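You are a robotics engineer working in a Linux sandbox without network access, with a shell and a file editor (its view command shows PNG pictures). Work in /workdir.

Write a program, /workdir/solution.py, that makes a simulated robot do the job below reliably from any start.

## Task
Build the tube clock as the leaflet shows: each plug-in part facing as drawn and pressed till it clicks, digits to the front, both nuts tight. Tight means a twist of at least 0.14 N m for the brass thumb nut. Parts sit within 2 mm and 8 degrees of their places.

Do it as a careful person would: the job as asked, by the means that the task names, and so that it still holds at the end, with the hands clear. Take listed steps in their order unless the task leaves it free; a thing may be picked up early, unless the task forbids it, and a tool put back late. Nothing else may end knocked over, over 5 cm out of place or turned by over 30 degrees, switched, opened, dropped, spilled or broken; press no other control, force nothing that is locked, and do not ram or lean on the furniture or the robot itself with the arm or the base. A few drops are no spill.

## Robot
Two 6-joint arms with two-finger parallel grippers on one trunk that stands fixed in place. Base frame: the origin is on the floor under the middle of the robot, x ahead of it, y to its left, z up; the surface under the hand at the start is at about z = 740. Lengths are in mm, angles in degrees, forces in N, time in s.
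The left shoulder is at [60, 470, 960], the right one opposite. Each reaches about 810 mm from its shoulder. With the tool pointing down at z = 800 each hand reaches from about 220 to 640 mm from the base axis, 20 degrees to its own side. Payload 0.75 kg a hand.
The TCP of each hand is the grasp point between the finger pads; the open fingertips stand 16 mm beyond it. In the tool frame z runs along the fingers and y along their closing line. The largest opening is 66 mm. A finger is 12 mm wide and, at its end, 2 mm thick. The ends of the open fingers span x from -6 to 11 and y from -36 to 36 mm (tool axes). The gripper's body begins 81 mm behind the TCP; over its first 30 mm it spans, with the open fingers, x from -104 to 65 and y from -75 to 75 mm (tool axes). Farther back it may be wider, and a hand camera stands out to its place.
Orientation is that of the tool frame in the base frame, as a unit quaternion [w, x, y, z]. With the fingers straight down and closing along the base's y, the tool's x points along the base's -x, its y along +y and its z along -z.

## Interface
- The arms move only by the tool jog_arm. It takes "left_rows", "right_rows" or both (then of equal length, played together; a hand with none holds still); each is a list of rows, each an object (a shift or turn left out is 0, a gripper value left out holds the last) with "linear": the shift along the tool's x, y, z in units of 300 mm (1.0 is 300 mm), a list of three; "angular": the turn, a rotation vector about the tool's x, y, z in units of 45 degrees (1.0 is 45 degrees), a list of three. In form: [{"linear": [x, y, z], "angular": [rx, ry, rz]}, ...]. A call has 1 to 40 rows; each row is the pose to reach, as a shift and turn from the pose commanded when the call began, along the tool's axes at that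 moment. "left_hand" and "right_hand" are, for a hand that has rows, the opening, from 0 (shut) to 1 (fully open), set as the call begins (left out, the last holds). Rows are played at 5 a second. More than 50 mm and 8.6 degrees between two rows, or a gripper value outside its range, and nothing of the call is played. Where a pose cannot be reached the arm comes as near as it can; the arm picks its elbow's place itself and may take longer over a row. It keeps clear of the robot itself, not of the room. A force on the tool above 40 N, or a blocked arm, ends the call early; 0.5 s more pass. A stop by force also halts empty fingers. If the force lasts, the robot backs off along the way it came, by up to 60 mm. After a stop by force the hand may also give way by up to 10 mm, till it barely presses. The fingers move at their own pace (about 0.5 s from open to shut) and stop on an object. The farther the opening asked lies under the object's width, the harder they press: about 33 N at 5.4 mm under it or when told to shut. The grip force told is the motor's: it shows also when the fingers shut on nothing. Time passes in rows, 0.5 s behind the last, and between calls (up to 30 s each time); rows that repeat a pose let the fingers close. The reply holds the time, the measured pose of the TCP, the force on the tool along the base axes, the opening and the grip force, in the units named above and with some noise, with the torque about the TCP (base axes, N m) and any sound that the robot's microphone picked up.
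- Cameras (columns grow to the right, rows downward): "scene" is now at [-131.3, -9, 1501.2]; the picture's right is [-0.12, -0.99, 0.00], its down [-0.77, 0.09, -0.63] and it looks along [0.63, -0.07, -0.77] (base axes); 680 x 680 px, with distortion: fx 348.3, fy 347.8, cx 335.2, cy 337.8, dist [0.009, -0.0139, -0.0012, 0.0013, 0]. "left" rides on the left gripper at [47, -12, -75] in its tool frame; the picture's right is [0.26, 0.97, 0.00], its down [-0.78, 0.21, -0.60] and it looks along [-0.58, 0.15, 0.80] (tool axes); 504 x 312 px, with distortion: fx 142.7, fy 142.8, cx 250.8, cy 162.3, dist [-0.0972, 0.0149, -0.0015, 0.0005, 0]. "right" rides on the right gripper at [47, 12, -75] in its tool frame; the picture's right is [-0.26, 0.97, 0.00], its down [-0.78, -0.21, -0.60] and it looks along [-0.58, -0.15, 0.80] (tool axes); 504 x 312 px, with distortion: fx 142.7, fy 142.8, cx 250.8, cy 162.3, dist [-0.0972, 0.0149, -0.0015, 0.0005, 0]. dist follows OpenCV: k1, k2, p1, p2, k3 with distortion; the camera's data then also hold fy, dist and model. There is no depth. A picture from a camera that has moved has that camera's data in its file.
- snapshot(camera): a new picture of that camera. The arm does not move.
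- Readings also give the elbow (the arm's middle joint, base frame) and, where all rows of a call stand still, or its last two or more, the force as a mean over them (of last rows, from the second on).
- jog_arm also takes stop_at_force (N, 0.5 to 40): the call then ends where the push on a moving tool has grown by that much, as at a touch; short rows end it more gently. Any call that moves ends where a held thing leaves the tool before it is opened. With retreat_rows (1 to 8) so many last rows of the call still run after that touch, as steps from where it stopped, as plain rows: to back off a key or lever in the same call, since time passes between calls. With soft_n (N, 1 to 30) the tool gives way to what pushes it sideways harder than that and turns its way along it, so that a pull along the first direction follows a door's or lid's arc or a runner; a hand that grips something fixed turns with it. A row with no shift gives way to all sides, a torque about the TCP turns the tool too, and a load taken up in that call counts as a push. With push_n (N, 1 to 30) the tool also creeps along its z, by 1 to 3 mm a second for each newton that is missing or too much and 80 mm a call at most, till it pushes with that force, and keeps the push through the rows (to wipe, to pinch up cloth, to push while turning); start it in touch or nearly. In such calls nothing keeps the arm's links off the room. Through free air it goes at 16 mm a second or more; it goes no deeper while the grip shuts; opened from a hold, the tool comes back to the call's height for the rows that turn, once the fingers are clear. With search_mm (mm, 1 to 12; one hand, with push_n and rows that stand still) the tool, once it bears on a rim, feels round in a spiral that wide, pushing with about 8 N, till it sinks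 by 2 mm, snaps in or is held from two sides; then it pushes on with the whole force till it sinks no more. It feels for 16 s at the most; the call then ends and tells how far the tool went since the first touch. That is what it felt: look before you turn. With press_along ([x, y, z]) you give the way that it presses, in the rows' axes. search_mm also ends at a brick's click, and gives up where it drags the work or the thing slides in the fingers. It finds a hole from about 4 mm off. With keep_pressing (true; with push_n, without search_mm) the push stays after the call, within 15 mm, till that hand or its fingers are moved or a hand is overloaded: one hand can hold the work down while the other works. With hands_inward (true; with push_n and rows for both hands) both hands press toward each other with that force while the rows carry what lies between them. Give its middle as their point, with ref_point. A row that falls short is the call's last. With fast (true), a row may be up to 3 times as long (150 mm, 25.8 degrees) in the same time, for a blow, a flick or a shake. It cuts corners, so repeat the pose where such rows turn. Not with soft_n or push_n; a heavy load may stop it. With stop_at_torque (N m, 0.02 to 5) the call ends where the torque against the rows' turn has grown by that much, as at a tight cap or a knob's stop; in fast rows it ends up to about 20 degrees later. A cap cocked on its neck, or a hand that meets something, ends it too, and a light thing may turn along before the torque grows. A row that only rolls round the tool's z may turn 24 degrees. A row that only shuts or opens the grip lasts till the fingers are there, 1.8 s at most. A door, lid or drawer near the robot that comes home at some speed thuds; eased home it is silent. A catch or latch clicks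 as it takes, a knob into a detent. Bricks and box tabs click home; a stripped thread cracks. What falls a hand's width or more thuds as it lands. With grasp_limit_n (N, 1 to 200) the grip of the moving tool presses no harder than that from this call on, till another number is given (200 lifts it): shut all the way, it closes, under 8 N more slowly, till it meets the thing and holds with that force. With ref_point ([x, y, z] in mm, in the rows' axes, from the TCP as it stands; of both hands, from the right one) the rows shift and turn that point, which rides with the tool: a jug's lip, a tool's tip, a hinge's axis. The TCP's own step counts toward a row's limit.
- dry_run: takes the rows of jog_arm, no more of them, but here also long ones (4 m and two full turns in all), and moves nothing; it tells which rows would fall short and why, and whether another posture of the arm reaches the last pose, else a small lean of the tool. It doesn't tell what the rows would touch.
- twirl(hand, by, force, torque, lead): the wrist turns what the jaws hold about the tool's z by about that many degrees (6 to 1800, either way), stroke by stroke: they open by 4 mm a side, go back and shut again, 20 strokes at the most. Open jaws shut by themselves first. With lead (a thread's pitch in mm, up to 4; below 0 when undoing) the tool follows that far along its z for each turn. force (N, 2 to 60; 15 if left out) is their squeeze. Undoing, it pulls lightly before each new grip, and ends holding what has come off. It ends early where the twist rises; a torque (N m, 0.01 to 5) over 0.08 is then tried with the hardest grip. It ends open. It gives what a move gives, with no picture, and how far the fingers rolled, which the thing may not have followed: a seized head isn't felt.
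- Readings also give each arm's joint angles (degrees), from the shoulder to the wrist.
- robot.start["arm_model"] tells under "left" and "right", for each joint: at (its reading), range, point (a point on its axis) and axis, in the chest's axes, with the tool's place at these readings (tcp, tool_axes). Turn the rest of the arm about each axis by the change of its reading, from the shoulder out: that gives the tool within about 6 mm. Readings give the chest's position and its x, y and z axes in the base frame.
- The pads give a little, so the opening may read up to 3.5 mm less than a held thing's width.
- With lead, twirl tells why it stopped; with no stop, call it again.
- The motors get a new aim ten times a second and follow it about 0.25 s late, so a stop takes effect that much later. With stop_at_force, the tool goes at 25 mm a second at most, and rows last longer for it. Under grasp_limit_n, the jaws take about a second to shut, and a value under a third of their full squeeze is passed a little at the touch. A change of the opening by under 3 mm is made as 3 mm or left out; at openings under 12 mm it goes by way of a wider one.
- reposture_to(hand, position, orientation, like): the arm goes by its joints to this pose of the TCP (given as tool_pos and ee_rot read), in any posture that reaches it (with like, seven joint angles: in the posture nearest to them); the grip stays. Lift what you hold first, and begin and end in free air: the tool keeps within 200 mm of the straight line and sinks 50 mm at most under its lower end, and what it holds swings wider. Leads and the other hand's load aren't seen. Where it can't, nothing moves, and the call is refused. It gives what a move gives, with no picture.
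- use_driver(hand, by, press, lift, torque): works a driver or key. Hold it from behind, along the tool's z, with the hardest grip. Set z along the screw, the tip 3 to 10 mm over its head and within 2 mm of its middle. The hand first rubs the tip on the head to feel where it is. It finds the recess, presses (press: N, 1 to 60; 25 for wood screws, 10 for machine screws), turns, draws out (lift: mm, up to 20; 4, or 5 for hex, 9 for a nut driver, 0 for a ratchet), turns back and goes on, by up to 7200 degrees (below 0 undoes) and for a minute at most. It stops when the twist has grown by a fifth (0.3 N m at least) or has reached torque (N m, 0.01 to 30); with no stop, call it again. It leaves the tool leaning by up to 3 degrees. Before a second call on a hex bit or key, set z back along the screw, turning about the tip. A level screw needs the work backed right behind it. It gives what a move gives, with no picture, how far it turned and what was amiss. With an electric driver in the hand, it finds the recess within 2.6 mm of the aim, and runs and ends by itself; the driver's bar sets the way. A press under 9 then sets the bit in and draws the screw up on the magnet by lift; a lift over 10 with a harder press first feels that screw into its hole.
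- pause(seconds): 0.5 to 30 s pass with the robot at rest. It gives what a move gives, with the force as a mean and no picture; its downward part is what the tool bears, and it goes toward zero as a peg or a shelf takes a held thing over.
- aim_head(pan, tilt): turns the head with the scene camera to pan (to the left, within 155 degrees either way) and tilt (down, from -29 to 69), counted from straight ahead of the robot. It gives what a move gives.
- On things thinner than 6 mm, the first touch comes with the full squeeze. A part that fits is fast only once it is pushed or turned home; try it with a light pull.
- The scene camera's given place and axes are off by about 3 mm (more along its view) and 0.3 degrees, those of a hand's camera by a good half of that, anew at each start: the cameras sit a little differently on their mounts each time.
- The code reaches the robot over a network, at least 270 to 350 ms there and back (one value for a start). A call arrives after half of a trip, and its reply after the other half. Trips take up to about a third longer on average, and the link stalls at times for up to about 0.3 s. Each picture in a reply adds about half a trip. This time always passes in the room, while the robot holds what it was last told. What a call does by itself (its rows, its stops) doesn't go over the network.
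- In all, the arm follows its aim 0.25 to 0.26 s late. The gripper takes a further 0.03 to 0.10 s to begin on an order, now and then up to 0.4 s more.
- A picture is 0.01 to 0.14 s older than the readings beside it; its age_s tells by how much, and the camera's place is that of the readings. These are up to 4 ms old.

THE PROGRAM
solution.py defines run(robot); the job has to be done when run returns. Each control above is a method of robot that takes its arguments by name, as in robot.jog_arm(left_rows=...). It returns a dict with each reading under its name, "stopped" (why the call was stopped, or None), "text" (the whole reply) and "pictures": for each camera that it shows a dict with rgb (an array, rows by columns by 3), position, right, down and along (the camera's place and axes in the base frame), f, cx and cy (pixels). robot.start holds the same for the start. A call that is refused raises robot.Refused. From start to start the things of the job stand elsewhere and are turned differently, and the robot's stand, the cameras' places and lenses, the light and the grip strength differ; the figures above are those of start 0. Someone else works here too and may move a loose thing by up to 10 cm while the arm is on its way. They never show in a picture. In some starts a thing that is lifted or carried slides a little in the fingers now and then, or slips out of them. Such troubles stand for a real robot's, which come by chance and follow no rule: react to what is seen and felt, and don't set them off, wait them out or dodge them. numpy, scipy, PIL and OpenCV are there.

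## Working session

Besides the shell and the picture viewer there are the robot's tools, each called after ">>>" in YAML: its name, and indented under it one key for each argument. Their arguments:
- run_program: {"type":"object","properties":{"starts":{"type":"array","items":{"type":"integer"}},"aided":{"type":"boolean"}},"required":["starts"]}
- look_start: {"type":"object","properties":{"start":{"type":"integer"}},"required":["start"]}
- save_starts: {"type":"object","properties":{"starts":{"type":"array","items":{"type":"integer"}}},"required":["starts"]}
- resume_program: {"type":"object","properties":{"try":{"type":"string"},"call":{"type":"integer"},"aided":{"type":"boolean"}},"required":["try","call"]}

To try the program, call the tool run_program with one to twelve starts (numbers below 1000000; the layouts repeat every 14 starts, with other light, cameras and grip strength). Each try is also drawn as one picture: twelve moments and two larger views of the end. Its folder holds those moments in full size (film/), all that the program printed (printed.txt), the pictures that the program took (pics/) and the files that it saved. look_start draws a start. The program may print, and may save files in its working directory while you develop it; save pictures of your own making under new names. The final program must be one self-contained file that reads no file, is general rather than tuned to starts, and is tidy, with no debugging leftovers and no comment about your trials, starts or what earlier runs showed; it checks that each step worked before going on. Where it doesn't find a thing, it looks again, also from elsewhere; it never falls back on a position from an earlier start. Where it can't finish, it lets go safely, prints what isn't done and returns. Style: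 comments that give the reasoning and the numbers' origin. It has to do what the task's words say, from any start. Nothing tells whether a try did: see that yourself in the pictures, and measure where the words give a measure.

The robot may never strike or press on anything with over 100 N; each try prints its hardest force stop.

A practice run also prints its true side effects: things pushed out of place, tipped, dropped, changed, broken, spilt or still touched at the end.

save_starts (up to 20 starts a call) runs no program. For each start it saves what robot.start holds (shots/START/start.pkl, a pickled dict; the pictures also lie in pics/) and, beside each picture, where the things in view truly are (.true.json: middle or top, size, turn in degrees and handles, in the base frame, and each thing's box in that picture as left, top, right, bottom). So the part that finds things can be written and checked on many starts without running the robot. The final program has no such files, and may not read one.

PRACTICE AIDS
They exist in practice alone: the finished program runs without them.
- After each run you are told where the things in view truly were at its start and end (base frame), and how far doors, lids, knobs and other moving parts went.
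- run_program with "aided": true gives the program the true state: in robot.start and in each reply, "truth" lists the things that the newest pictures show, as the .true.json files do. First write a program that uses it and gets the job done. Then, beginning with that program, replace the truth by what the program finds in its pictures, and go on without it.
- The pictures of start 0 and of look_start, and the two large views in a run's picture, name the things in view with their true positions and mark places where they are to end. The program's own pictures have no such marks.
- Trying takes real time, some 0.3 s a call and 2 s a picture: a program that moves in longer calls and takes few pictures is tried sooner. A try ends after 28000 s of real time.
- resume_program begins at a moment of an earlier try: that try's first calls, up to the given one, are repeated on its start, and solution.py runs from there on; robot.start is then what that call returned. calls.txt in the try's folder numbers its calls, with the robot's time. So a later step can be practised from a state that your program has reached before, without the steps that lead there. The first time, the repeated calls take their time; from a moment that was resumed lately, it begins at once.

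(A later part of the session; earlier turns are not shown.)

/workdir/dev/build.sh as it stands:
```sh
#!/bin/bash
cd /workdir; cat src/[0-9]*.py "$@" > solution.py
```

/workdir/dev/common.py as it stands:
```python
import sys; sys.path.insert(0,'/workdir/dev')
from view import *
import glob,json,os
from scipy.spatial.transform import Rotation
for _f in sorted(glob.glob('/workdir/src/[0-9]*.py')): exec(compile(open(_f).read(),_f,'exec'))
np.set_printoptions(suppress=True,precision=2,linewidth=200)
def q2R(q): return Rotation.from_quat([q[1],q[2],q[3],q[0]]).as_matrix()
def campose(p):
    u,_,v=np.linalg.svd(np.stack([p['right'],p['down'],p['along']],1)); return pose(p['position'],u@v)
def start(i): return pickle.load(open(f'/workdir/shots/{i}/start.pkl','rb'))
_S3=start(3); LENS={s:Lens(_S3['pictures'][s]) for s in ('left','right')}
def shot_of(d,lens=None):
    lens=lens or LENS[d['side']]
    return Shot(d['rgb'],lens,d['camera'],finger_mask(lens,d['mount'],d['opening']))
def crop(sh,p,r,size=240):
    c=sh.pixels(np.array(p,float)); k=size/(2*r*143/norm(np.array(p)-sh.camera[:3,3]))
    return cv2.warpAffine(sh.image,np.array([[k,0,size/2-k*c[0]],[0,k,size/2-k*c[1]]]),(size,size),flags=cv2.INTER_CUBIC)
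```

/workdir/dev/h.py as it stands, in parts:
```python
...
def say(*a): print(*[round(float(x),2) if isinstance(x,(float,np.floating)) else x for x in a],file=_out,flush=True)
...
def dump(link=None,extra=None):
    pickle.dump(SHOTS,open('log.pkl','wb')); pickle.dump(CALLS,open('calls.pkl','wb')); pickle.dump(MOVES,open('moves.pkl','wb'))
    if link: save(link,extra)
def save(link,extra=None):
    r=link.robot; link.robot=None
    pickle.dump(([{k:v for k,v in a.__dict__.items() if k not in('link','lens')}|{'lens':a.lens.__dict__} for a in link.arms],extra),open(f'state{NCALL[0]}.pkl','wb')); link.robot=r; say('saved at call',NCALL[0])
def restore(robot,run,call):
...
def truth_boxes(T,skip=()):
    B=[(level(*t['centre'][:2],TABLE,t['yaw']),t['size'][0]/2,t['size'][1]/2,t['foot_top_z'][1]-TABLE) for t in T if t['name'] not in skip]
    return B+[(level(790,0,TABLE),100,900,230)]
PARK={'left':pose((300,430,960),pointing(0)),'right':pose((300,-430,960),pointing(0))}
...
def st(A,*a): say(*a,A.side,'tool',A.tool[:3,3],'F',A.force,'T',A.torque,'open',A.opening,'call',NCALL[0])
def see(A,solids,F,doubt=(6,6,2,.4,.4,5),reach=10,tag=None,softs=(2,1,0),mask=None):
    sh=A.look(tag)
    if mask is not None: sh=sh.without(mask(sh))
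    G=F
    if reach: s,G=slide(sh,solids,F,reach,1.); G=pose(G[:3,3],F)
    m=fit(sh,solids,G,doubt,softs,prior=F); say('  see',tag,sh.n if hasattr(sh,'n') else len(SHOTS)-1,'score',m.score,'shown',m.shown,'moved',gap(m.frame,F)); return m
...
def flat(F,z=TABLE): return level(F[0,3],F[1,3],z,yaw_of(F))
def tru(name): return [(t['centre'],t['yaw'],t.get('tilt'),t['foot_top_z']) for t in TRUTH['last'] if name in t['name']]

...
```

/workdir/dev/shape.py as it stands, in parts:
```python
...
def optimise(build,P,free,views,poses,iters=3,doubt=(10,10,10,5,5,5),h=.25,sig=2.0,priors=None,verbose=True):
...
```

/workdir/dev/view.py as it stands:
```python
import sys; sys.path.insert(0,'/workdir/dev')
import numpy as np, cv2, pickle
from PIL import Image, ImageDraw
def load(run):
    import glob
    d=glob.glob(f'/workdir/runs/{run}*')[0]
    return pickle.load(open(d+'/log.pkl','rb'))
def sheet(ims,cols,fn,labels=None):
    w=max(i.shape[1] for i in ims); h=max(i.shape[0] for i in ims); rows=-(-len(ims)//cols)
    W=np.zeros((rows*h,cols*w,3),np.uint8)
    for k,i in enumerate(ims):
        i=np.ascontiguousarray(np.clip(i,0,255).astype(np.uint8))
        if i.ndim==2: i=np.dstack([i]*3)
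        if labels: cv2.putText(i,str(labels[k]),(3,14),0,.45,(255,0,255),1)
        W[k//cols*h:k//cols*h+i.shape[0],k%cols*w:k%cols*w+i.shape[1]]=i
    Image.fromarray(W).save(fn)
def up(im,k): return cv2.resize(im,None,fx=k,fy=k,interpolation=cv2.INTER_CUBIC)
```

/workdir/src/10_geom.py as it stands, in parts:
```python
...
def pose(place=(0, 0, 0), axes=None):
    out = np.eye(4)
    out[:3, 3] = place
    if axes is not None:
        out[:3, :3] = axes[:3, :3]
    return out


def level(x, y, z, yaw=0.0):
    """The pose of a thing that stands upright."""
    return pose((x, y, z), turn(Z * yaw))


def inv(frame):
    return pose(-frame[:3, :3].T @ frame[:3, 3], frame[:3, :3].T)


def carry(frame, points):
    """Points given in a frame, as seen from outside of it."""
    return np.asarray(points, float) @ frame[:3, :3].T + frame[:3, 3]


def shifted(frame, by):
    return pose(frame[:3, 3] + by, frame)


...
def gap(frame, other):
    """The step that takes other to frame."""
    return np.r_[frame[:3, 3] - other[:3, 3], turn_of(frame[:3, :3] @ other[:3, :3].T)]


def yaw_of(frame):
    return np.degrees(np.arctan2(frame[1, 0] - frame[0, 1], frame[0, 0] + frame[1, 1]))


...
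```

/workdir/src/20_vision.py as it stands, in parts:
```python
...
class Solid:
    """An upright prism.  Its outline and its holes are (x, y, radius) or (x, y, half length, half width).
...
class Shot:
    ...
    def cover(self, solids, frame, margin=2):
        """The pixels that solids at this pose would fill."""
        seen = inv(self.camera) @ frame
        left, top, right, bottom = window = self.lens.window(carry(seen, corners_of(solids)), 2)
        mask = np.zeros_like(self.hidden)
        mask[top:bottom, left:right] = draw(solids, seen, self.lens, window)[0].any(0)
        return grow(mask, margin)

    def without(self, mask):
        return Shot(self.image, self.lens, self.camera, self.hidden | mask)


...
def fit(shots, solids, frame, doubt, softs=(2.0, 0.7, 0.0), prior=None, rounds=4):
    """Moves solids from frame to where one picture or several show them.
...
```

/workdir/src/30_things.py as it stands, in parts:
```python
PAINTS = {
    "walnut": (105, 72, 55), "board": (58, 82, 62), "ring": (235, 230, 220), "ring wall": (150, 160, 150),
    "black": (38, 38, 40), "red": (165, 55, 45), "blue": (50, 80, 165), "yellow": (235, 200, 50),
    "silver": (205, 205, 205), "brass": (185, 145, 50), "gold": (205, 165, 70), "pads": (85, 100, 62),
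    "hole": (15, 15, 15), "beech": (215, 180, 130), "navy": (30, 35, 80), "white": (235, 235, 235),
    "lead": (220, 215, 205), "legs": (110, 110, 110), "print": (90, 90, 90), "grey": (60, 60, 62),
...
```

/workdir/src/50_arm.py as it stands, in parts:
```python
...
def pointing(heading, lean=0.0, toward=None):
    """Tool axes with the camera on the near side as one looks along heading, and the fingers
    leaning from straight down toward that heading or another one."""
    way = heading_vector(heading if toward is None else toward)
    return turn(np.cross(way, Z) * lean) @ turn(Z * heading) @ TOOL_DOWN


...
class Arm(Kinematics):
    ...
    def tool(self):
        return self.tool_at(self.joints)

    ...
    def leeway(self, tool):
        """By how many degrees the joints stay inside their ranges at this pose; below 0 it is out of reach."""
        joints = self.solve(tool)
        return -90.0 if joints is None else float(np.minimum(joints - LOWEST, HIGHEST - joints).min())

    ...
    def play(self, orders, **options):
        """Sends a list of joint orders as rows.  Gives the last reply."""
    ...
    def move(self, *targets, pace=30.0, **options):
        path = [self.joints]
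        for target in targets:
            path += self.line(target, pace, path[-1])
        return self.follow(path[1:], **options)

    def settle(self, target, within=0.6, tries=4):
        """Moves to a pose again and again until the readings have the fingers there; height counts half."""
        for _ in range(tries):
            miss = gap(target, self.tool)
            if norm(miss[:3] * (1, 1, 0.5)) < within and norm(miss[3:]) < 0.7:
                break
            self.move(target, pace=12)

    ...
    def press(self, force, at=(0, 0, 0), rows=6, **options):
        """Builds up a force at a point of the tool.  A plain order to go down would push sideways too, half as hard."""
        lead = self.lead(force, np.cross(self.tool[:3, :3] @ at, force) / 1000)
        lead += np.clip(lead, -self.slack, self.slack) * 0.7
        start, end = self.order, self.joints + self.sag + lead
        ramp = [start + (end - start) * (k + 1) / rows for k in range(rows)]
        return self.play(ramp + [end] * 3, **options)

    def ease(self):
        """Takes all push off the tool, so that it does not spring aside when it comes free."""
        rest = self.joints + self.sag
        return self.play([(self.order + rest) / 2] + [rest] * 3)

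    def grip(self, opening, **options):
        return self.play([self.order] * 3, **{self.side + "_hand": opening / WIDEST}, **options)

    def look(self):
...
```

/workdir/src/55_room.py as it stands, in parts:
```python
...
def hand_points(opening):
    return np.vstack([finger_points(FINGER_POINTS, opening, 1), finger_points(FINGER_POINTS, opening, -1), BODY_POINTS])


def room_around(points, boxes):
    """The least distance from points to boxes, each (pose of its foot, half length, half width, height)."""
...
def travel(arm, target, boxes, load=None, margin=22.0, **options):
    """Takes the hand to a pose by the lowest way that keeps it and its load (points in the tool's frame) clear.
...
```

View /workdir/start0/pics/000_scene.png

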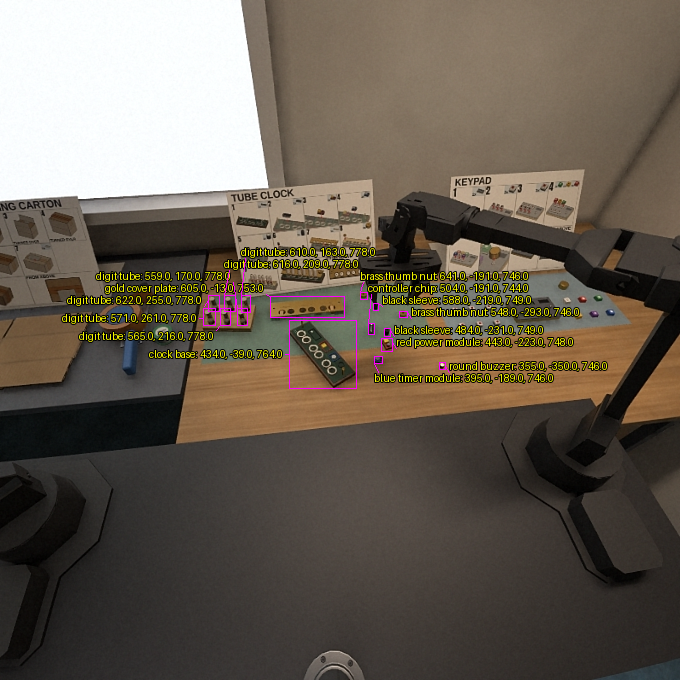

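```bash
cd /workdir/dev; export OMP_NUM_THREADS=1 OPENBLAS_NUM_THREADS=1; cat lay.py; python - <<'E'
from common import *
S=load('012'); print(len(S))
ims=[]
for i in (62,64,65,66,67,70):
    ims.append(S[i]['rgb'])
sheet(ims,2,'/workdir/v/a.png')
for k in range(14):
    T=json.load(open(f'/workdir/shots/{k}/pics/000_scene.true.json'))
    T=T['things'] if isinstance(T,dict) else T
    print(k,' | '.join(f"{t['name'].split()[-1][:5]} {t['centre'][0]:.0f},{t['centre'][1]:.0f},{t['yaw']:.0f}" for t in T))
print(T[0])
E
```

```text
from common import *
def things(i):
    T={}
    for c in ('scene','left','right'):
        for t in json.load(open(f'/workdir/shots/{i}/pics/000_{c}.true.json'))['things']: T[t['name'],tuple(t['centre'])]=t
    return list(T.values())
if __name__=='__main__':
    ims=[]; k=.42
    for i in range(14):
        im=np.full((int(620*k),int(1000*k),3),255,np.uint8); P=lambda x,y:(int((450-y)*k),int((800-x)*k))
        for s in (470,-470):
            for r in (595,700): cv2.circle(im,P(60,s),int(r*k),(200,200,255) if r==595 else (230,230,230),1)
        far=0
        for t in things(i):
            F=level(*t['centre'],t['yaw']); a,b=t['size'][0]/2,t['size'][1]/2
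            c={'clock base':(0,120,0),'gold cover plate':(200,160,0),'black sleeve':(0,0,0),'controller chip':(0,0,0),'red power module':(255,0,0),'blue timer module':(0,0,255),'brass thumb nut':(200,160,0),'digit tube':(255,100,0),'round buzzer':(0,200,200)}.get(t['name'],(170,170,170))
            pts=np.array([P(*p[:2]) for p in carry(F,[(a,b,0),(a,-b,0),(-a,-b,0),(-a,b,0)])]); cv2.polylines(im,[pts],True,c,1)
            if t['name'] in('clock base','gold cover plate'): cv2.line(im,tuple(map(int,pts[1])),tuple(map(int,pts[2])),c,3)
            if t['name']=='digit tube': far=max(far,np.hypot(t['centre'][0]-60,t['centre'][1]-470))
        print(i,round(far),[(t['name'][:9],t['yaw']) for t in things(i) if t['name'] in ('tube rack','gold cover plate','clock base')],[t['yaw'] for t in things(i) if t['name']=='digit tube'])
        ims.append(im)
    sheet(ims,4,'/workdir/v/a.png',list(range(14)))
74
0 base 434,-39,-152 | plate 605,-13,-89 | sleev 588,-219,28 | sleev 484,-231,68 | chip 504,-191,167 | modul 443,-223,-167 | modul 395,-189,-110 | buzze 355,-350,79 | nut 548,-293,-114 | nut 641,-191,-85 | tube 571,261,-89 | tube 565,216,-111 | tube 559,170,-72 | tube 622,255,-102 | tube 616,209,-85 | tube 610,163,-125
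1 base 426,-153,174 | plate 624,43,-94 | sleev 566,-166,168 | sleev 315,-241,-10 | chip 606,-303,158 | modul 535,-29,82 | modul 738,-293,67 | buzze 463,-72,-28 | nut 582,-234,48 | nut 655,-287,168 | tube 412,138,-70 | tube 422,93,-92 | tube 432,48,-53 | tube 463,149,-83 | tube 473,104,-66 | tube 483,59,-106
2 base 379,91,174 | plate 632,31,-77 | sleev 499,-94,99 | chip 476,-176,81 | modul 540,-108,18 | modul 285,-76,-132 | nut 530,-187,118 | nut 618,-185,-106 | tube 526,293,-45 | tube 554,256,-67 | tube 581,219,-28 | tube 568,324,-58 | tube 595,287,-41 | tube 623,250,-81 | rack 574,271,-53 | rest 632,31,-79
3 base 342,34,-97 | plate 581,-183,-87 | sleev 531,-321,-61 | sleev 402,-107,-158 | chip 601,-464,-64 | modul 513,-164,82 | modul 401,-186,-144 | nut 591,-337,-116 | nut 668,-280,-100 | tube 472,145,-83 | tube 471,99,-105 | tube 470,53,-66 | tube 524,144,-96 | tube 523,98,-79 | tube 522,52,-119 | rack 497,99,-91
4 base 343,-11,-47 | plate 585,-96,-102 | sleev 486,45,128 | sleev 488,-126,14 | chip 473,-290,-166 | modul 631,-372,3 | modul 489,-165,68 | buzze 335,-241,-146 | nut 561,-244,4 | tube 362,228,-58 | tube 381,186,-80 | tube 400,144,-41 | tube 410,249,-71 | tube 428,207,-54 | tube 447,165,-94 | rack 405,196,-66
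5 base 381,-23,-128 | plate 590,-56,-125 | sleev 598,-292,41 | sleev 364,-167,25 | chip 604,-338,-71 | modul 291,-180,-41 | modul 423,-166,158 | buzze 415,-336,66 | nut 512,-304,-75 | nut 554,-211,-55 | tube 548,200,-71 | tube 557,155,-93 | tube 566,110,-54 | tube 599,210,-84 | tube 608,165,-67 | tube 617,120,-107
6 base 513,69,-96 | plate 632,96,-96 | sleev 415,-185,15 | sleev 362,-196,-161 | chip 353,21,77 | modul 514,-91,116 | modul 438,-74,-103 | buzze 390,-40,162 | nut 571,-205,-110 | nut 654,-165,-142 | tube 462,353,-99 | tube 448,309,-121 | tube 435,265,-82 | tube 511,338,-112 | tube 498,294,-95 | tube 485,250,-135
7 base 349,-84,102 | plate 659,88,-99 | sleev 519,-86,-143 | sleev 679,-136,83 | chip 676,-337,146 | modul 494,-353,171 | modul 519,-42,-141 | nut 629,-144,-69 | tube 494,302,-73 | tube 502,256,-95 | tube 509,211,-56 | tube 545,310,-86 | tube 553,265,-69 | tube 560,219,-109 | rack 527,260,-81 | rest 659,88,-101
8 base 379,67,136 | plate 645,97,-86 | sleev 570,21,-92 | sleev 429,-204,-80 | chip 511,-177,-98 | modul 649,-163,-78 | modul 710,-240,136 | nut 577,-116,-53 | nut 594,-201,-108 | tube 427,348,-97 | tube 415,303,-119 | tube 403,259,-80 | tube 477,334,-110 | tube 466,290,-93 | tube 454,245,-133 | rack 440,297,-105
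9 base 319,-158,-97 | plate 591,47,-91 | sleev 444,-260,-166 | sleev 409,-56,-157 | chip 451,43,74 | modul 472,-114,-15 | modul 653,-416,104 | buzze 517,-122,-25 | nut 563,-255,-18 | nut 659,-135,-87 | tube 400,260,-77 | tube 404,214,-99 | tube 408,168,-60 | tube 451,264,-90 | tube 456,219,-73 | tube 460,173,-113
10 base 515,89,-93 | plate 633,127,-92 | sleev 569,-48,-155 | sleev 535,-247,159 | chip 435,-60,177 | modul 424,182,124 | modul 471,-113,34 | buzze 414,70,-42 | nut 575,-144,15 | nut 606,-206,125 | tube 436,350,-84 | tube 434,304,-106 | tube 432,258,-67 | tube 488,348,-97 | tube 486,302,-80 | tube 484,256,-120
11 base 500,-108,-74 | plate 617,42,-87 | sleev 643,-150,-6 | sleev 525,-278,-25 | chip 291,-165,46 | modul 478,152,-113 | modul 468,-265,-163 | nut 640,-101,-55 | nut 680,-206,118 | tube 436,304,-73 | tube 443,259,-95 | tube 451,213,-56 | tube 488,312,-86 | tube 495,267,-69 | tube 502,221,-109 | switc 483,-351,-81
12 base 495,-213,0 | plate 553,-34,-68 | sleev 498,-319,147 | sleev 753,-316,-13 | chip 320,-29,56 | modul 551,-288,177 | modul 340,-85,169 | buzze 364,16,-117 | nut 646,-211,-124 | nut 606,-329,39 | tube 450,196,-44 | tube 479,160,-66 | tube 507,124,-27 | tube 491,228,-57 | tube 520,192,-40 | tube 548,156,-80
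13 base 321,82,69 | plate 585,39,-69 | sleev 308,-77,-14 | sleev 460,-87,94 | chip 612,-195,129 | modul 718,-222,-106 | modul 547,-266,-115 | buzze 431,99,-1 | nut 578,-108,135 | nut 619,-287,-160 | tube 615,320,-106 | tube 597,278,-128 | tube 578,236,-89 | tube 663,299,-119 | tube 644,257,-102 | tube 626,215,-142
{'name': 'clock base', 'centre': [321.0, 82.0, 764.0], 'size': [220.0, 70.0, 49.0], 'yaw': 69.0, 'tilt': 0, 'foot_top_z': [740.0, 789.0], 'box': [268, 313, 362, 368]}
```

View /workdir/v/a.png

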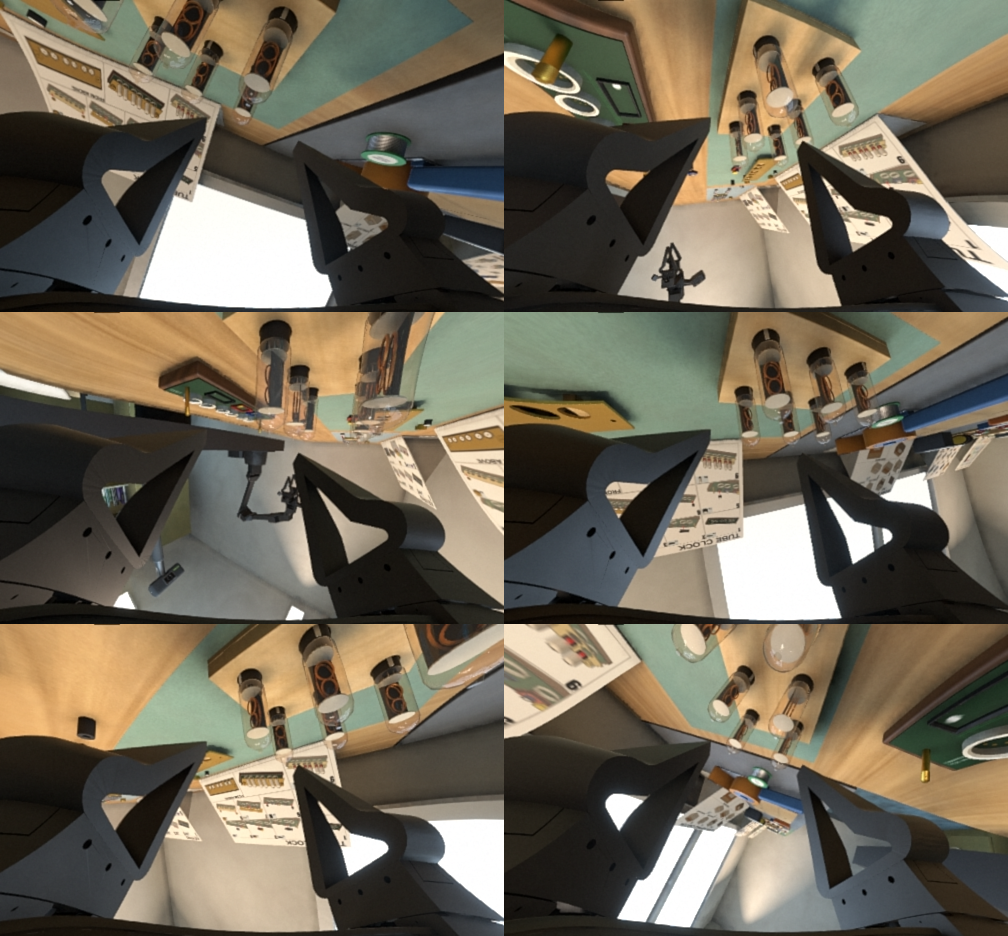

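```bash
cd /workdir; cat > dev/e16.py <<'E'
PAINTS.update(stripe=(200,190,170),screen=(50,48,52),disc=(130,125,115),copper=(170,95,50),cap=(200,190,175))
def tube(p):
    return [Solid((0,0,p['r']),12,p['h'],'disc','black'),Solid((0,-p['r'],p['sw'],.25),12,p['sh'],'stripe'),
      Solid((0,0,p['dr']),p['dz']-.6,p['dz'],'disc'),Solid((0,p['py'],p['pw'],p['pt']),p['p0'],p['p1'],'screen'),
      Solid((0,p['z1'],p['r1']),p['y8']-p['t'],p['y8']+p['t'],'copper',holes=[(0,p['z1'],p['r1']-p['w'])],lying=True),
      Solid((0,p['z2'],p['r2']),p['y8']-p['t'],p['y8']+p['t'],'copper',holes=[(0,p['z2'],p['r2']-p['w'])],lying=True),
      Solid((0,0,p['cr']),p['cz']-.6,p['cz'],'cap')]
TUBE=tube(dict(r=9,h=18.2,sw=1.28,sh=18,dr=6.24,dz=21,py=2.57,pw=6.1,pt=.4,p0=24,p1=52.4,z1=32.3,r1=4.8,z2=43,r2=4,y8=-2.1,t=.4,w=1,cr=7.5,cz=53.3))
TUBES=[(472,145,-83),(471,99,-105),(470,53,-66),(524,144,-96),(523,98,-79),(522,52,-119)]
def run(robot):
    link,(T,B)=restore(robot,'023',394); L,R=link.arms
    st(R,'start',R.joints[5]); R.ease(); R.press(-Z*10,(3.5,0,12)); st(R,'pressed',R.joints[5]); R.look('n'); say(tru('nut'),tru('base'))
    for i in range(16):
        r=R.play([R.order+np.eye(6)[5]*5]*4); st(R,'turn',i,R.joints[5],R.order[5]-R.joints[5],r.get('heard'))
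        if i%2: R.look('n'); say(tru('nut'),tru('base'))
    R.ease(); R.grip(32); R.move(shifted(R.tool,Z*60),pace=10); R.look('n'); say(tru('nut'),tru('base'))
    R.move(PARK['right'])
    L.order=L.joints+L.sag
    boxes=truth_boxes(T)
    for (k,dist,head,lean,toward) in [(1,150,0,0,0),(1,130,0,25,0),(0,120,-30,25,-30),(0,120,30,25,10),(1,120,-60,15,-50),(1,130,-90,10,-60),(2,120,0,35,-10),(2,120,-30,35,-30),(4,125,-130,15,-40),(3,125,90,10,-20)]:
        ax=pointing(head,lean,toward); p=np.array([*TUBES[k][:2],785.]); 
        P=pose(p-ax@(np.array([-.3,.08,1])*dist+L.mount[:3,3]),ax); rm=room_around(carry(P,hand_points(66)),boxes)
        say('view',k,L.leeway(P),rm)
        if L.leeway(P)<0 or rm<10: continue
        travel(L,P,boxes); sh=L.look('tube')
    save(link,(T,B))
    k=0; F=level(*TUBES[k][:2],745,TUBES[k][2]); G=pose((0,0,45+17),pointing(25,10))@pose((-3,0,0))
    L.grip(34); travel(L,shifted(F@G,Z*36),boxes); m=see(L,TUBE,F,(3,3,1,.05,.05,.3),0,'above'); F=flat(m.frame,745)
    L.settle(shifted(F@G,Z*30),.7); L.move(F@G,pace=5,free=False); st(L,'down',gap(L.tool,F@G)); L.look('down'); say(tru('tube'))
    L.grip(0); st(L,'shut'); H=inv(L.tool)@F; L.look('shut'); say(tru('tube')[:1])
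    L.move(shifted(L.tool,Z*25),pace=4,free=False); st(L,'up'); L.look('held'); say(tru('tube')[:1])
    L.move(shifted(L.tool,Z*60),pace=12); st(L,'up'); m=see(L,TUBE,L.tool@H,(2,2,2,1,1,5),0,'held'); say(tru('tube'),m.frame[:3,3],yaw_of(m.frame))
    save(link,(T,B,H))
    dump(link,(T,B,H))
E
dev/build.sh /workdir/dev/h.py /workdir/dev/e16.py
```

```text
(no output)
```

>>> resume_program:
  try: "023_start3"
  call: 394
  aided: true

```text
start 3: the program ran to its end; ended at 990 s after 59 calls; force stops 0; side effects: tc tube0 is still touched; picture: runs/024_start3/film.png
truly, at the start (base frame, mm): clock base middle [342.0, 34.0, 764.0], turned -97.0 degrees; gold cover plate middle [581.0, -183.0, 753.0], turned -87.0 degrees; black sleeve middle [531.0, -321.0, 749.0], turned -61.0 degrees; black sleeve middle [402.0, -107.0, 749.0], turned -158.0 degrees; controller chip middle [601.0, -464.0, 744.0], turned -64.0 degrees; red power module middle [513.0, -164.0, 748.0], turned 82.0 degrees; blue timer module middle [401.0, -186.0, 746.0], turned -144.0 degrees; brass thumb nut middle [591.0, -337.0, 746.0], turned -116.0 degrees; brass thumb nut middle [668.0, -280.0, 746.0], turned -100.0 degrees; digit tube middle [472.0, 145.0, 778.0], turned -83.0 degrees; digit tube middle [471.0, 99.0, 778.0], turned -105.0 degrees; digit tube middle [470.0, 53.0, 778.0], turned -66.0 degrees; digit tube middle [524.0, 144.0, 778.0], turned -96.0 degrees; digit tube middle [523.0, 98.0, 778.0], turned -79.0 degrees; digit tube middle [522.0, 52.0, 778.0], turned -119.0 degrees; tube rack middle [497.0, 99.0, 748.0], turned -91.0 degrees
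truly, at the end (base frame, mm): clock base middle [323.0, -47.0, 764.0], turned -100.0 degrees; gold cover plate middle [324.0, -47.0, 778.0], turned -100.0 degrees; black sleeve middle [343.0, 48.0, 767.0], turned -35.0 degrees; black sleeve middle [312.0, -143.0, 767.0], turned -154.0 degrees; controller chip middle [601.0, -464.0, 744.0], turned -64.0 degrees; blue timer module middle [401.0, -186.0, 746.0], turned -144.0 degrees; brass thumb nut middle [311.0, -144.0, 786.0], turned -115.0 degrees; brass thumb nut middle [668.0, -280.0, 746.0], turned -100.0 degrees; digit tube middle [472.0, 146.0, 863.0], turned -83.0 degrees; digit tube middle [471.0, 99.0, 778.0], turned -105.0 degrees; digit tube middle [470.0, 53.0, 778.0], turned -66.0 degrees; digit tube middle [524.0, 144.0, 778.0], turned -96.0 degrees; digit tube middle [523.0, 98.0, 778.0], turned -79.0 degrees; digit tube middle [522.0, 52.0, 778.0], turned -119.0 degrees; tube rack middle [497.0, 99.0, 748.0], turned -91.0 degrees; green solder spool middle [542.0, 340.0, 754.0], turned -75.0 degrees
truly, parts that move: brown shipping carton right bottom flap turns from 90 (shut) to 0 (open) degrees: -0 at the start, -0 to -0 on the way, -0 at the end
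```

```bash
cd /workdir/runs/024*; cut -c1-260 out.txt
```

```text
start 90.56 right tool [ 312.9  -138.7   799.18] F [1.4 0.9 0.9] T [-0.02  0.05 -0.04] open 19.1 call 394
pressed 92.79 right tool [ 312.86 -140.87  799.27] F [4.1 7.4 6.9] T [-0.06  0.11  0.  ] open 19.1 call 396
[([312.0, -140.0, 786.0], -79.0, 0, [779.0, 792.0]), ([668.0, -280.0, 746.0], -100.0, 0, [740.0, 753.0])] [([315.0, -43.0, 764.0], -94.0, 0, [740.0, 789.0])]
turn 0 97.41 0.94 None right tool [ 312.69 -141.37  799.15] F [3.6 6.7 7.8] T [-0.04  0.09  0.01] open 19.1 call 398
turn 1 102.22 1.13 None right tool [ 312.51 -141.73  799.2 ] F [3.  4.8 5.6] T [0.07 0.03 0.07] open 19.1 call 399
[([312.0, -141.0, 786.0], -88.0, 0, [779.0, 792.0]), ([668.0, -280.0, 746.0], -100.0, 0, [740.0, 753.0])] [([316.0, -44.0, 764.0], -95.0, 0, [740.0, 789.0])]
turn 2 107.32 1.03 None right tool [ 312.39 -141.85  799.12] F [2.8 5.5 7.1] T [0.04 0.11 0.08] open 19.1 call 401
turn 3 112.14 1.21 None right tool [ 312.19 -142.25  799.1 ] F [2.5 5.1 6.7] T [0.07 0.06 0.12] open 19.1 call 402
[([312.0, -141.0, 786.0], -98.0, 0, [779.0, 792.0]), ([668.0, -280.0, 746.0], -100.0, 0, [740.0, 753.0])] [([317.0, -44.0, 764.0], -95.0, 0, [740.0, 789.0])]
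turn 4 116.7 1.65 None right tool [ 311.93 -142.73  798.97] F [2.3 3.6 5. ] T [ 0.13 -0.2   0.17] open 19.1 call 404
turn 5 121.41 1.95 None right tool [ 311.78 -143.35  798.85] F [2.2 4.6 9.2] T [-0.13  0.1   0.18] open 19.1 call 405
[([312.0, -142.0, 786.0], -105.0, 0, [779.0, 792.0]), ([668.0, -280.0, 746.0], -100.0, 0, [740.0, 753.0])] [([320.0, -45.0, 764.0], -97.0, 0, [740.0, 789.0])]
turn 6 126.61 1.75 None right tool [ 311.56 -143.59  798.74] F [3.6 4.8 6.3] T [-0.13  0.12  0.21] open 19.2 call 407
turn 7 131.73 1.62 None right tool [ 310.95 -144.56  798.44] F [2.3 4.7 9.7] T [-0.1   0.11  0.18] open 19.4 call 408
[([311.0, -143.0, 786.0], -110.0, 0, [779.0, 792.0]), ([668.0, -280.0, 746.0], -100.0, 0, [740.0, 753.0])] [([322.0, -46.0, 764.0], -99.0, 0, [740.0, 789.0])]
turn 8 137.11 1.24 None right tool [ 310.76 -145.03  798.16] F [1.8 3.6 7.5] T [-0.14  0.09  0.18] open 19.5 call 410
turn 9 142.21 1.14 None right tool [ 310.57 -145.42  797.99] F [1.4 1.6 7.5] T [-0.07  0.06  0.14] open 19.5 call 411
[([311.0, -143.0, 786.0], -111.0, 0, [779.0, 792.0]), ([668.0, -280.0, 746.0], -100.0, 0, [740.0, 753.0])] [([322.0, -47.0, 764.0], -99.0, 0, [740.0, 789.0])]
turn 10 147.31 1.04 None right tool [ 310.53 -145.79  797.88] F [1.2 2.6 6.5] T [0.02 0.   0.05] open 19.3 call 413
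turn 11 152.22 1.14 None right tool [ 310.23 -146.33  797.78] F [-0.3  0.   5.6] T [ 0.12 -0.03  0.11] open 19.1 call 414
[([311.0, -143.0, 786.0], -112.0, 0, [779.0, 792.0]), ([668.0, -280.0, 746.0], -100.0, 0, [740.0, 753.0])] [([322.0, -47.0, 764.0], -99.0, 0, [740.0, 789.0])]
turn 12 156.72 1.63 None right tool [ 309.71 -146.91  797.88] F [-0.9 -0.8  4.7] T [ 0.12 -0.07  0.21] open 19.1 call 416
turn 13 161.17 2.18 None right tool [ 309.18 -147.43  797.65] F [0.6 0.2 8.8] T [-0.13  0.03  0.26] open 19.2 call 417
[([311.0, -143.0, 786.0], -114.0, 0, [779.0, 792.0]), ([668.0, -280.0, 746.0], -100.0, 0, [740.0, 753.0])] [([323.0, -47.0, 764.0], -100.0, 0, [740.0, 789.0])]
turn 14 166.1 2.25 None right tool [ 308.86 -147.29  797.52] F [0.7 0.5 6.9] T [-0.1   0.03  0.19] open 19.4 call 419
turn 15 171.71 1.64 None right tool [ 308.61 -147.    797.41] F [0.1 1.6 7.4] T [-0.06  0.15  0.14] open 19.5 call 420
[([311.0, -143.0, 786.0], -115.0, 0, [779.0, 792.0]), ([668.0, -280.0, 746.0], -100.0, 0, [740.0, 753.0])] [([323.0, -47.0, 764.0], -100.0, 0, [740.0, 789.0])]
[([311.0, -144.0, 786.0], -115.0, 0, [779.0, 792.0]), ([668.0, -280.0, 746.0], -100.0, 0, [740.0, 753.0])] [([323.0, -47.0, 764.0], -100.0, 0, [740.0, 789.0])]
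view 1 21.24 30.91
   new key left joints allow a turn about the tool's z of [210.0, -130.0]
view 1 33.02 10.4
view 0 21.33 10.87
view 0 35.58 8.73
view 1 29.83 10.48
view 1 27.77 14.87
view 2 30.06 -2.6
view 2 15.71 -3.25
view 4 24.26 7.33
view 3 27.68 -0.63
saved at call 440
  see above 15 score 0.66 shown 1.0 moved [-0.72  2.2   2.59  0.    0.03 -0.04]
down [ 0.62  0.47  0.46  0.08 -0.07  0.3 ] left tool [473.47 145.17 807.98] F [-1.2  0.2 -0.6] T [-0.05 -0.04  0.01] open 34.0 call 446
[([472.0, 145.0, 778.0], -83.0, 0, [745.0, 812.0]), ([471.0, 99.0, 778.0], -105.0, 0, [745.0, 812.0]), ([470.0, 53.0, 778.0], -66.0, 0, [745.0, 812.0]), ([524.0, 144.0, 778.0], -96.0, 0, [745.0, 812.0]), ([523.0, 98.0, 778.0], -79.0, 0, [745.0, 812.0]), ([522.
shut left tool [473.8  144.77 808.24] F [ 1.5 -1.5  0.5] T [0.06 0.   0.03] open 17.5 call 448
[([472.0, 145.0, 779.0], -83.0, 1, [745.0, 812.0])]
up left tool [473.86 144.71 833.66] F [-0.3  0.4 -0.7] T [ 0.   -0.05  0.02] open 17.5 call 450
[([473.0, 145.0, 804.0], -83.0, 1, [770.0, 838.0])]
up left tool [473.86 145.86 893.11] F [-1.4  1.2 -1.9] T [-0.08 -0.04  0.03] open 17.5 call 452
  see held 19 score 0.41 shown 0.96 moved [-3.26  1.87  3.03  1.85  4.09 -0.79]
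[([472.0, 146.0, 863.0], -83.0, 1, [830.0, 897.0]), ([471.0, 99.0, 778.0], -105.0, 0, [745.0, 812.0]), ([470.0, 53.0, 778.0], -66.0, 0, [745.0, 812.0]), ([524.0, 144.0, 778.0], -96.0, 0, [745.0, 812.0]), ([523.0, 98.0, 778.0], -79.0, 0, [745.0, 812.0]), ([522.
saved at call 453
saved at call 453
```

```bash
cd /workdir/dev; export OMP_NUM_THREADS=1 OPENBLAS_NUM_THREADS=1; python - <<'E'
from common import *
S=load('024'); print([(i,d['tag']) for i,d in enumerate(S)])
ims=[up(S[i]['rgb'][10:200,170:340],2) for i in (10,11,12,13,14,15,16,17,19)]
sheet(ims,3,'/workdir/v/a.png',[10,11,12,13,14,15,16,17,19])
E
```

```text
[(0, 'n'), (1, 'n'), (2, 'n'), (3, 'n'), (4, 'n'), (5, 'n'), (6, 'n'), (7, 'n'), (8, 'n'), (9, 'n'), (10, 'tube'), (11, 'tube'), (12, 'tube'), (13, 'tube'), (14, 'tube'), (15, 'above'), (16, 'down'), (17, 'shut'), (18, 'held'), (19, 'held')]
```

View /workdir/v/a.png

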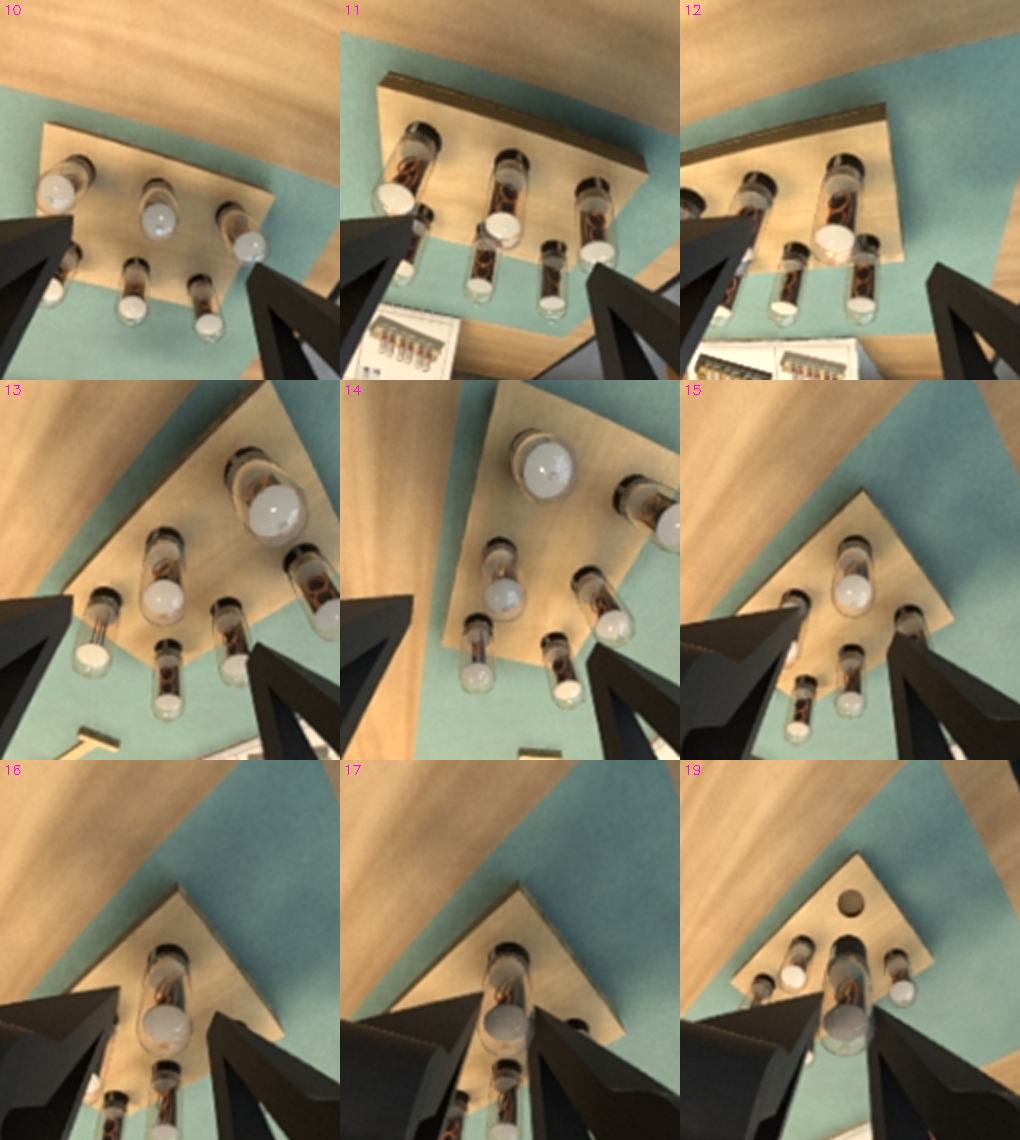

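```bash
cd /workdir/dev; export OMP_NUM_THREADS=1 OPENBLAS_NUM_THREADS=1; cat > tube2.py <<'E'
from common import *
from shape import optimise
PAINTS.update(stripe=(200,190,170),screen=(50,48,52),disc=(130,125,115),copper=(170,95,50),cap=(200,190,175),glass=(150,125,95))
def tube(p):
    return [Solid((0,0,p['r']),12,p['h'],'glass','black'),Solid((0,-p['r'],p['sw'],.2),12,p['sh'],'stripe'),
      Solid((0,0,p['dr']),p['dz']-.6,p['dz'],'disc'),Solid((0,p['py'],p['pw'],p['pt']),p['p0'],p['p1'],'screen'),
      Solid((0,p['z1'],p['r1']),p['y8']-p['t'],p['y8']+p['t'],'copper',holes=[(0,p['z1'],p['r1']-p['w'])],lying=True),
      Solid((0,p['z2'],p['r2']),p['y8']-p['t'],p['y8']+p['t'],'copper',holes=[(0,p['z2'],p['r2']-p['w'])],lying=True),
      Solid((0,0,p['cr']),p['cz']-.6,p['cz'],'cap')]
P0=dict(r=9,h=18.2,sw=1.28,sh=18,dr=6.24,dz=21,py=2.57,pw=6.1,pt=.4,p0=24,p1=52.4,z1=32.3,r1=4.8,z2=43,r2=4,y8=-2.1,t=.4,w=1,cr=7.5,cz=53.3)
HOLES=[(x,y) for y in (-26,26) for x in (-46,0,46)]; REL=[8,-14,25,-5,12,-28]
def rack(p): return [Solid((0,0,p['a'],p['b']),0,17,'beech')]
def views():
    out=[]
    for run,idx,dz in (('024',[10,11,12,13,14,15,16],0),('012',[62,64,66,67,70,72],4.5)):
        S=load(run)
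        for i in idx:
            d=dict(S[i]); d['camera']=shifted(d['camera'],Z*dz); out.append((run,i,shot_of(d)))
    return out
if __name__=='__main__':
    K=level(497,98.5,740,-91); V=[];Fs=[]
    FAT=[Solid((x,y,10.5),17,73,'cap') for x,y in HOLES]
    for run,i,sh in views():
        F=K
        for it in range(2):
            s2=sh.without(sh.cover(FAT,F,2)); m=fit(s2,rack(dict(a=68,b=46)),F,(5,5,5,2,2,2),(3,2,1,0),prior=K,rounds=5); F=m.frame
        print(run,i,round(m.score,2),round(m.shown,2),gap(F,K)); V.append(s2); Fs.append(F)
    P,Fs=optimise(rack,dict(a=68,b=46),['a','b'],V[:7],Fs[:7],iters=3,doubt=(2,2,1,.3,.3,.5),priors=[K]*7)
    for F in Fs: print(gap(F,K))
E
python tube2.py
```

```text
024 10 0.77 0.47 [ 1.61  1.5  -3.41 -0.31  3.01 -0.63]
024 11 0.89 0.52 [ 0.52  0.93 -1.47  1.47 -0.76  0.2 ]
024 12 0.87 0.48 [ 0.13  1.16 -1.09 -0.41 -0.74 -0.85]
024 13 0.87 0.46 [ 0.51  1.27 -2.72 -1.38 -1.53 -0.97]
024 14 0.82 0.51 [-0.2   1.22 -1.46 -0.27 -0.69 -0.66]
024 15 0.86 0.39 [-0.39  1.76 -1.09 -0.01 -0.19 -0.64]
024 16 0.87 0.34 [ 0.46  1.75 -4.3   1.81 -0.99 -0.45]
012 62 0.85 0.39 [-2.64  0.51 -0.13  0.68  0.27 -0.9 ]
012 64 0.87 0.52 [ 0.07  1.78  0.05  0.34  0.   -0.62]
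012 66 0.86 0.53 [-1.03  1.49  0.03  0.04  0.26 -0.83]
012 67 0.81 0.5 [-0.02 -0.29 -1.28  0.04 -0.47 -0.96]
012 70 0.53 0.35 [ -2.56 -25.04 -14.37  15.05   2.29  -0.05]
012 72 0.85 0.48 [-0.48  0.58  0.08 -0.35 -0.26 -1.03]
score 0.852 step 0.04
score 0.855 step 0.03
score 0.856 step 0.01
{'a': 68.07, 'b': 45.94}
sd>0.1 {}
[ 1.48  1.41 -3.43 -0.19  2.57 -0.62]
[ 0.46  1.02 -1.57  1.41 -0.68  0.16]
[ 0.13  0.96 -1.1  -0.25 -0.82 -0.75]
[ 0.35  1.17 -2.75 -1.4  -1.42 -0.97]
[-0.4   1.16 -1.37 -0.06 -0.54 -0.68]
[-0.55  1.57 -1.08  0.07 -0.13 -0.63]
[ 0.34  1.54 -3.87  1.54 -1.09 -0.47]
```

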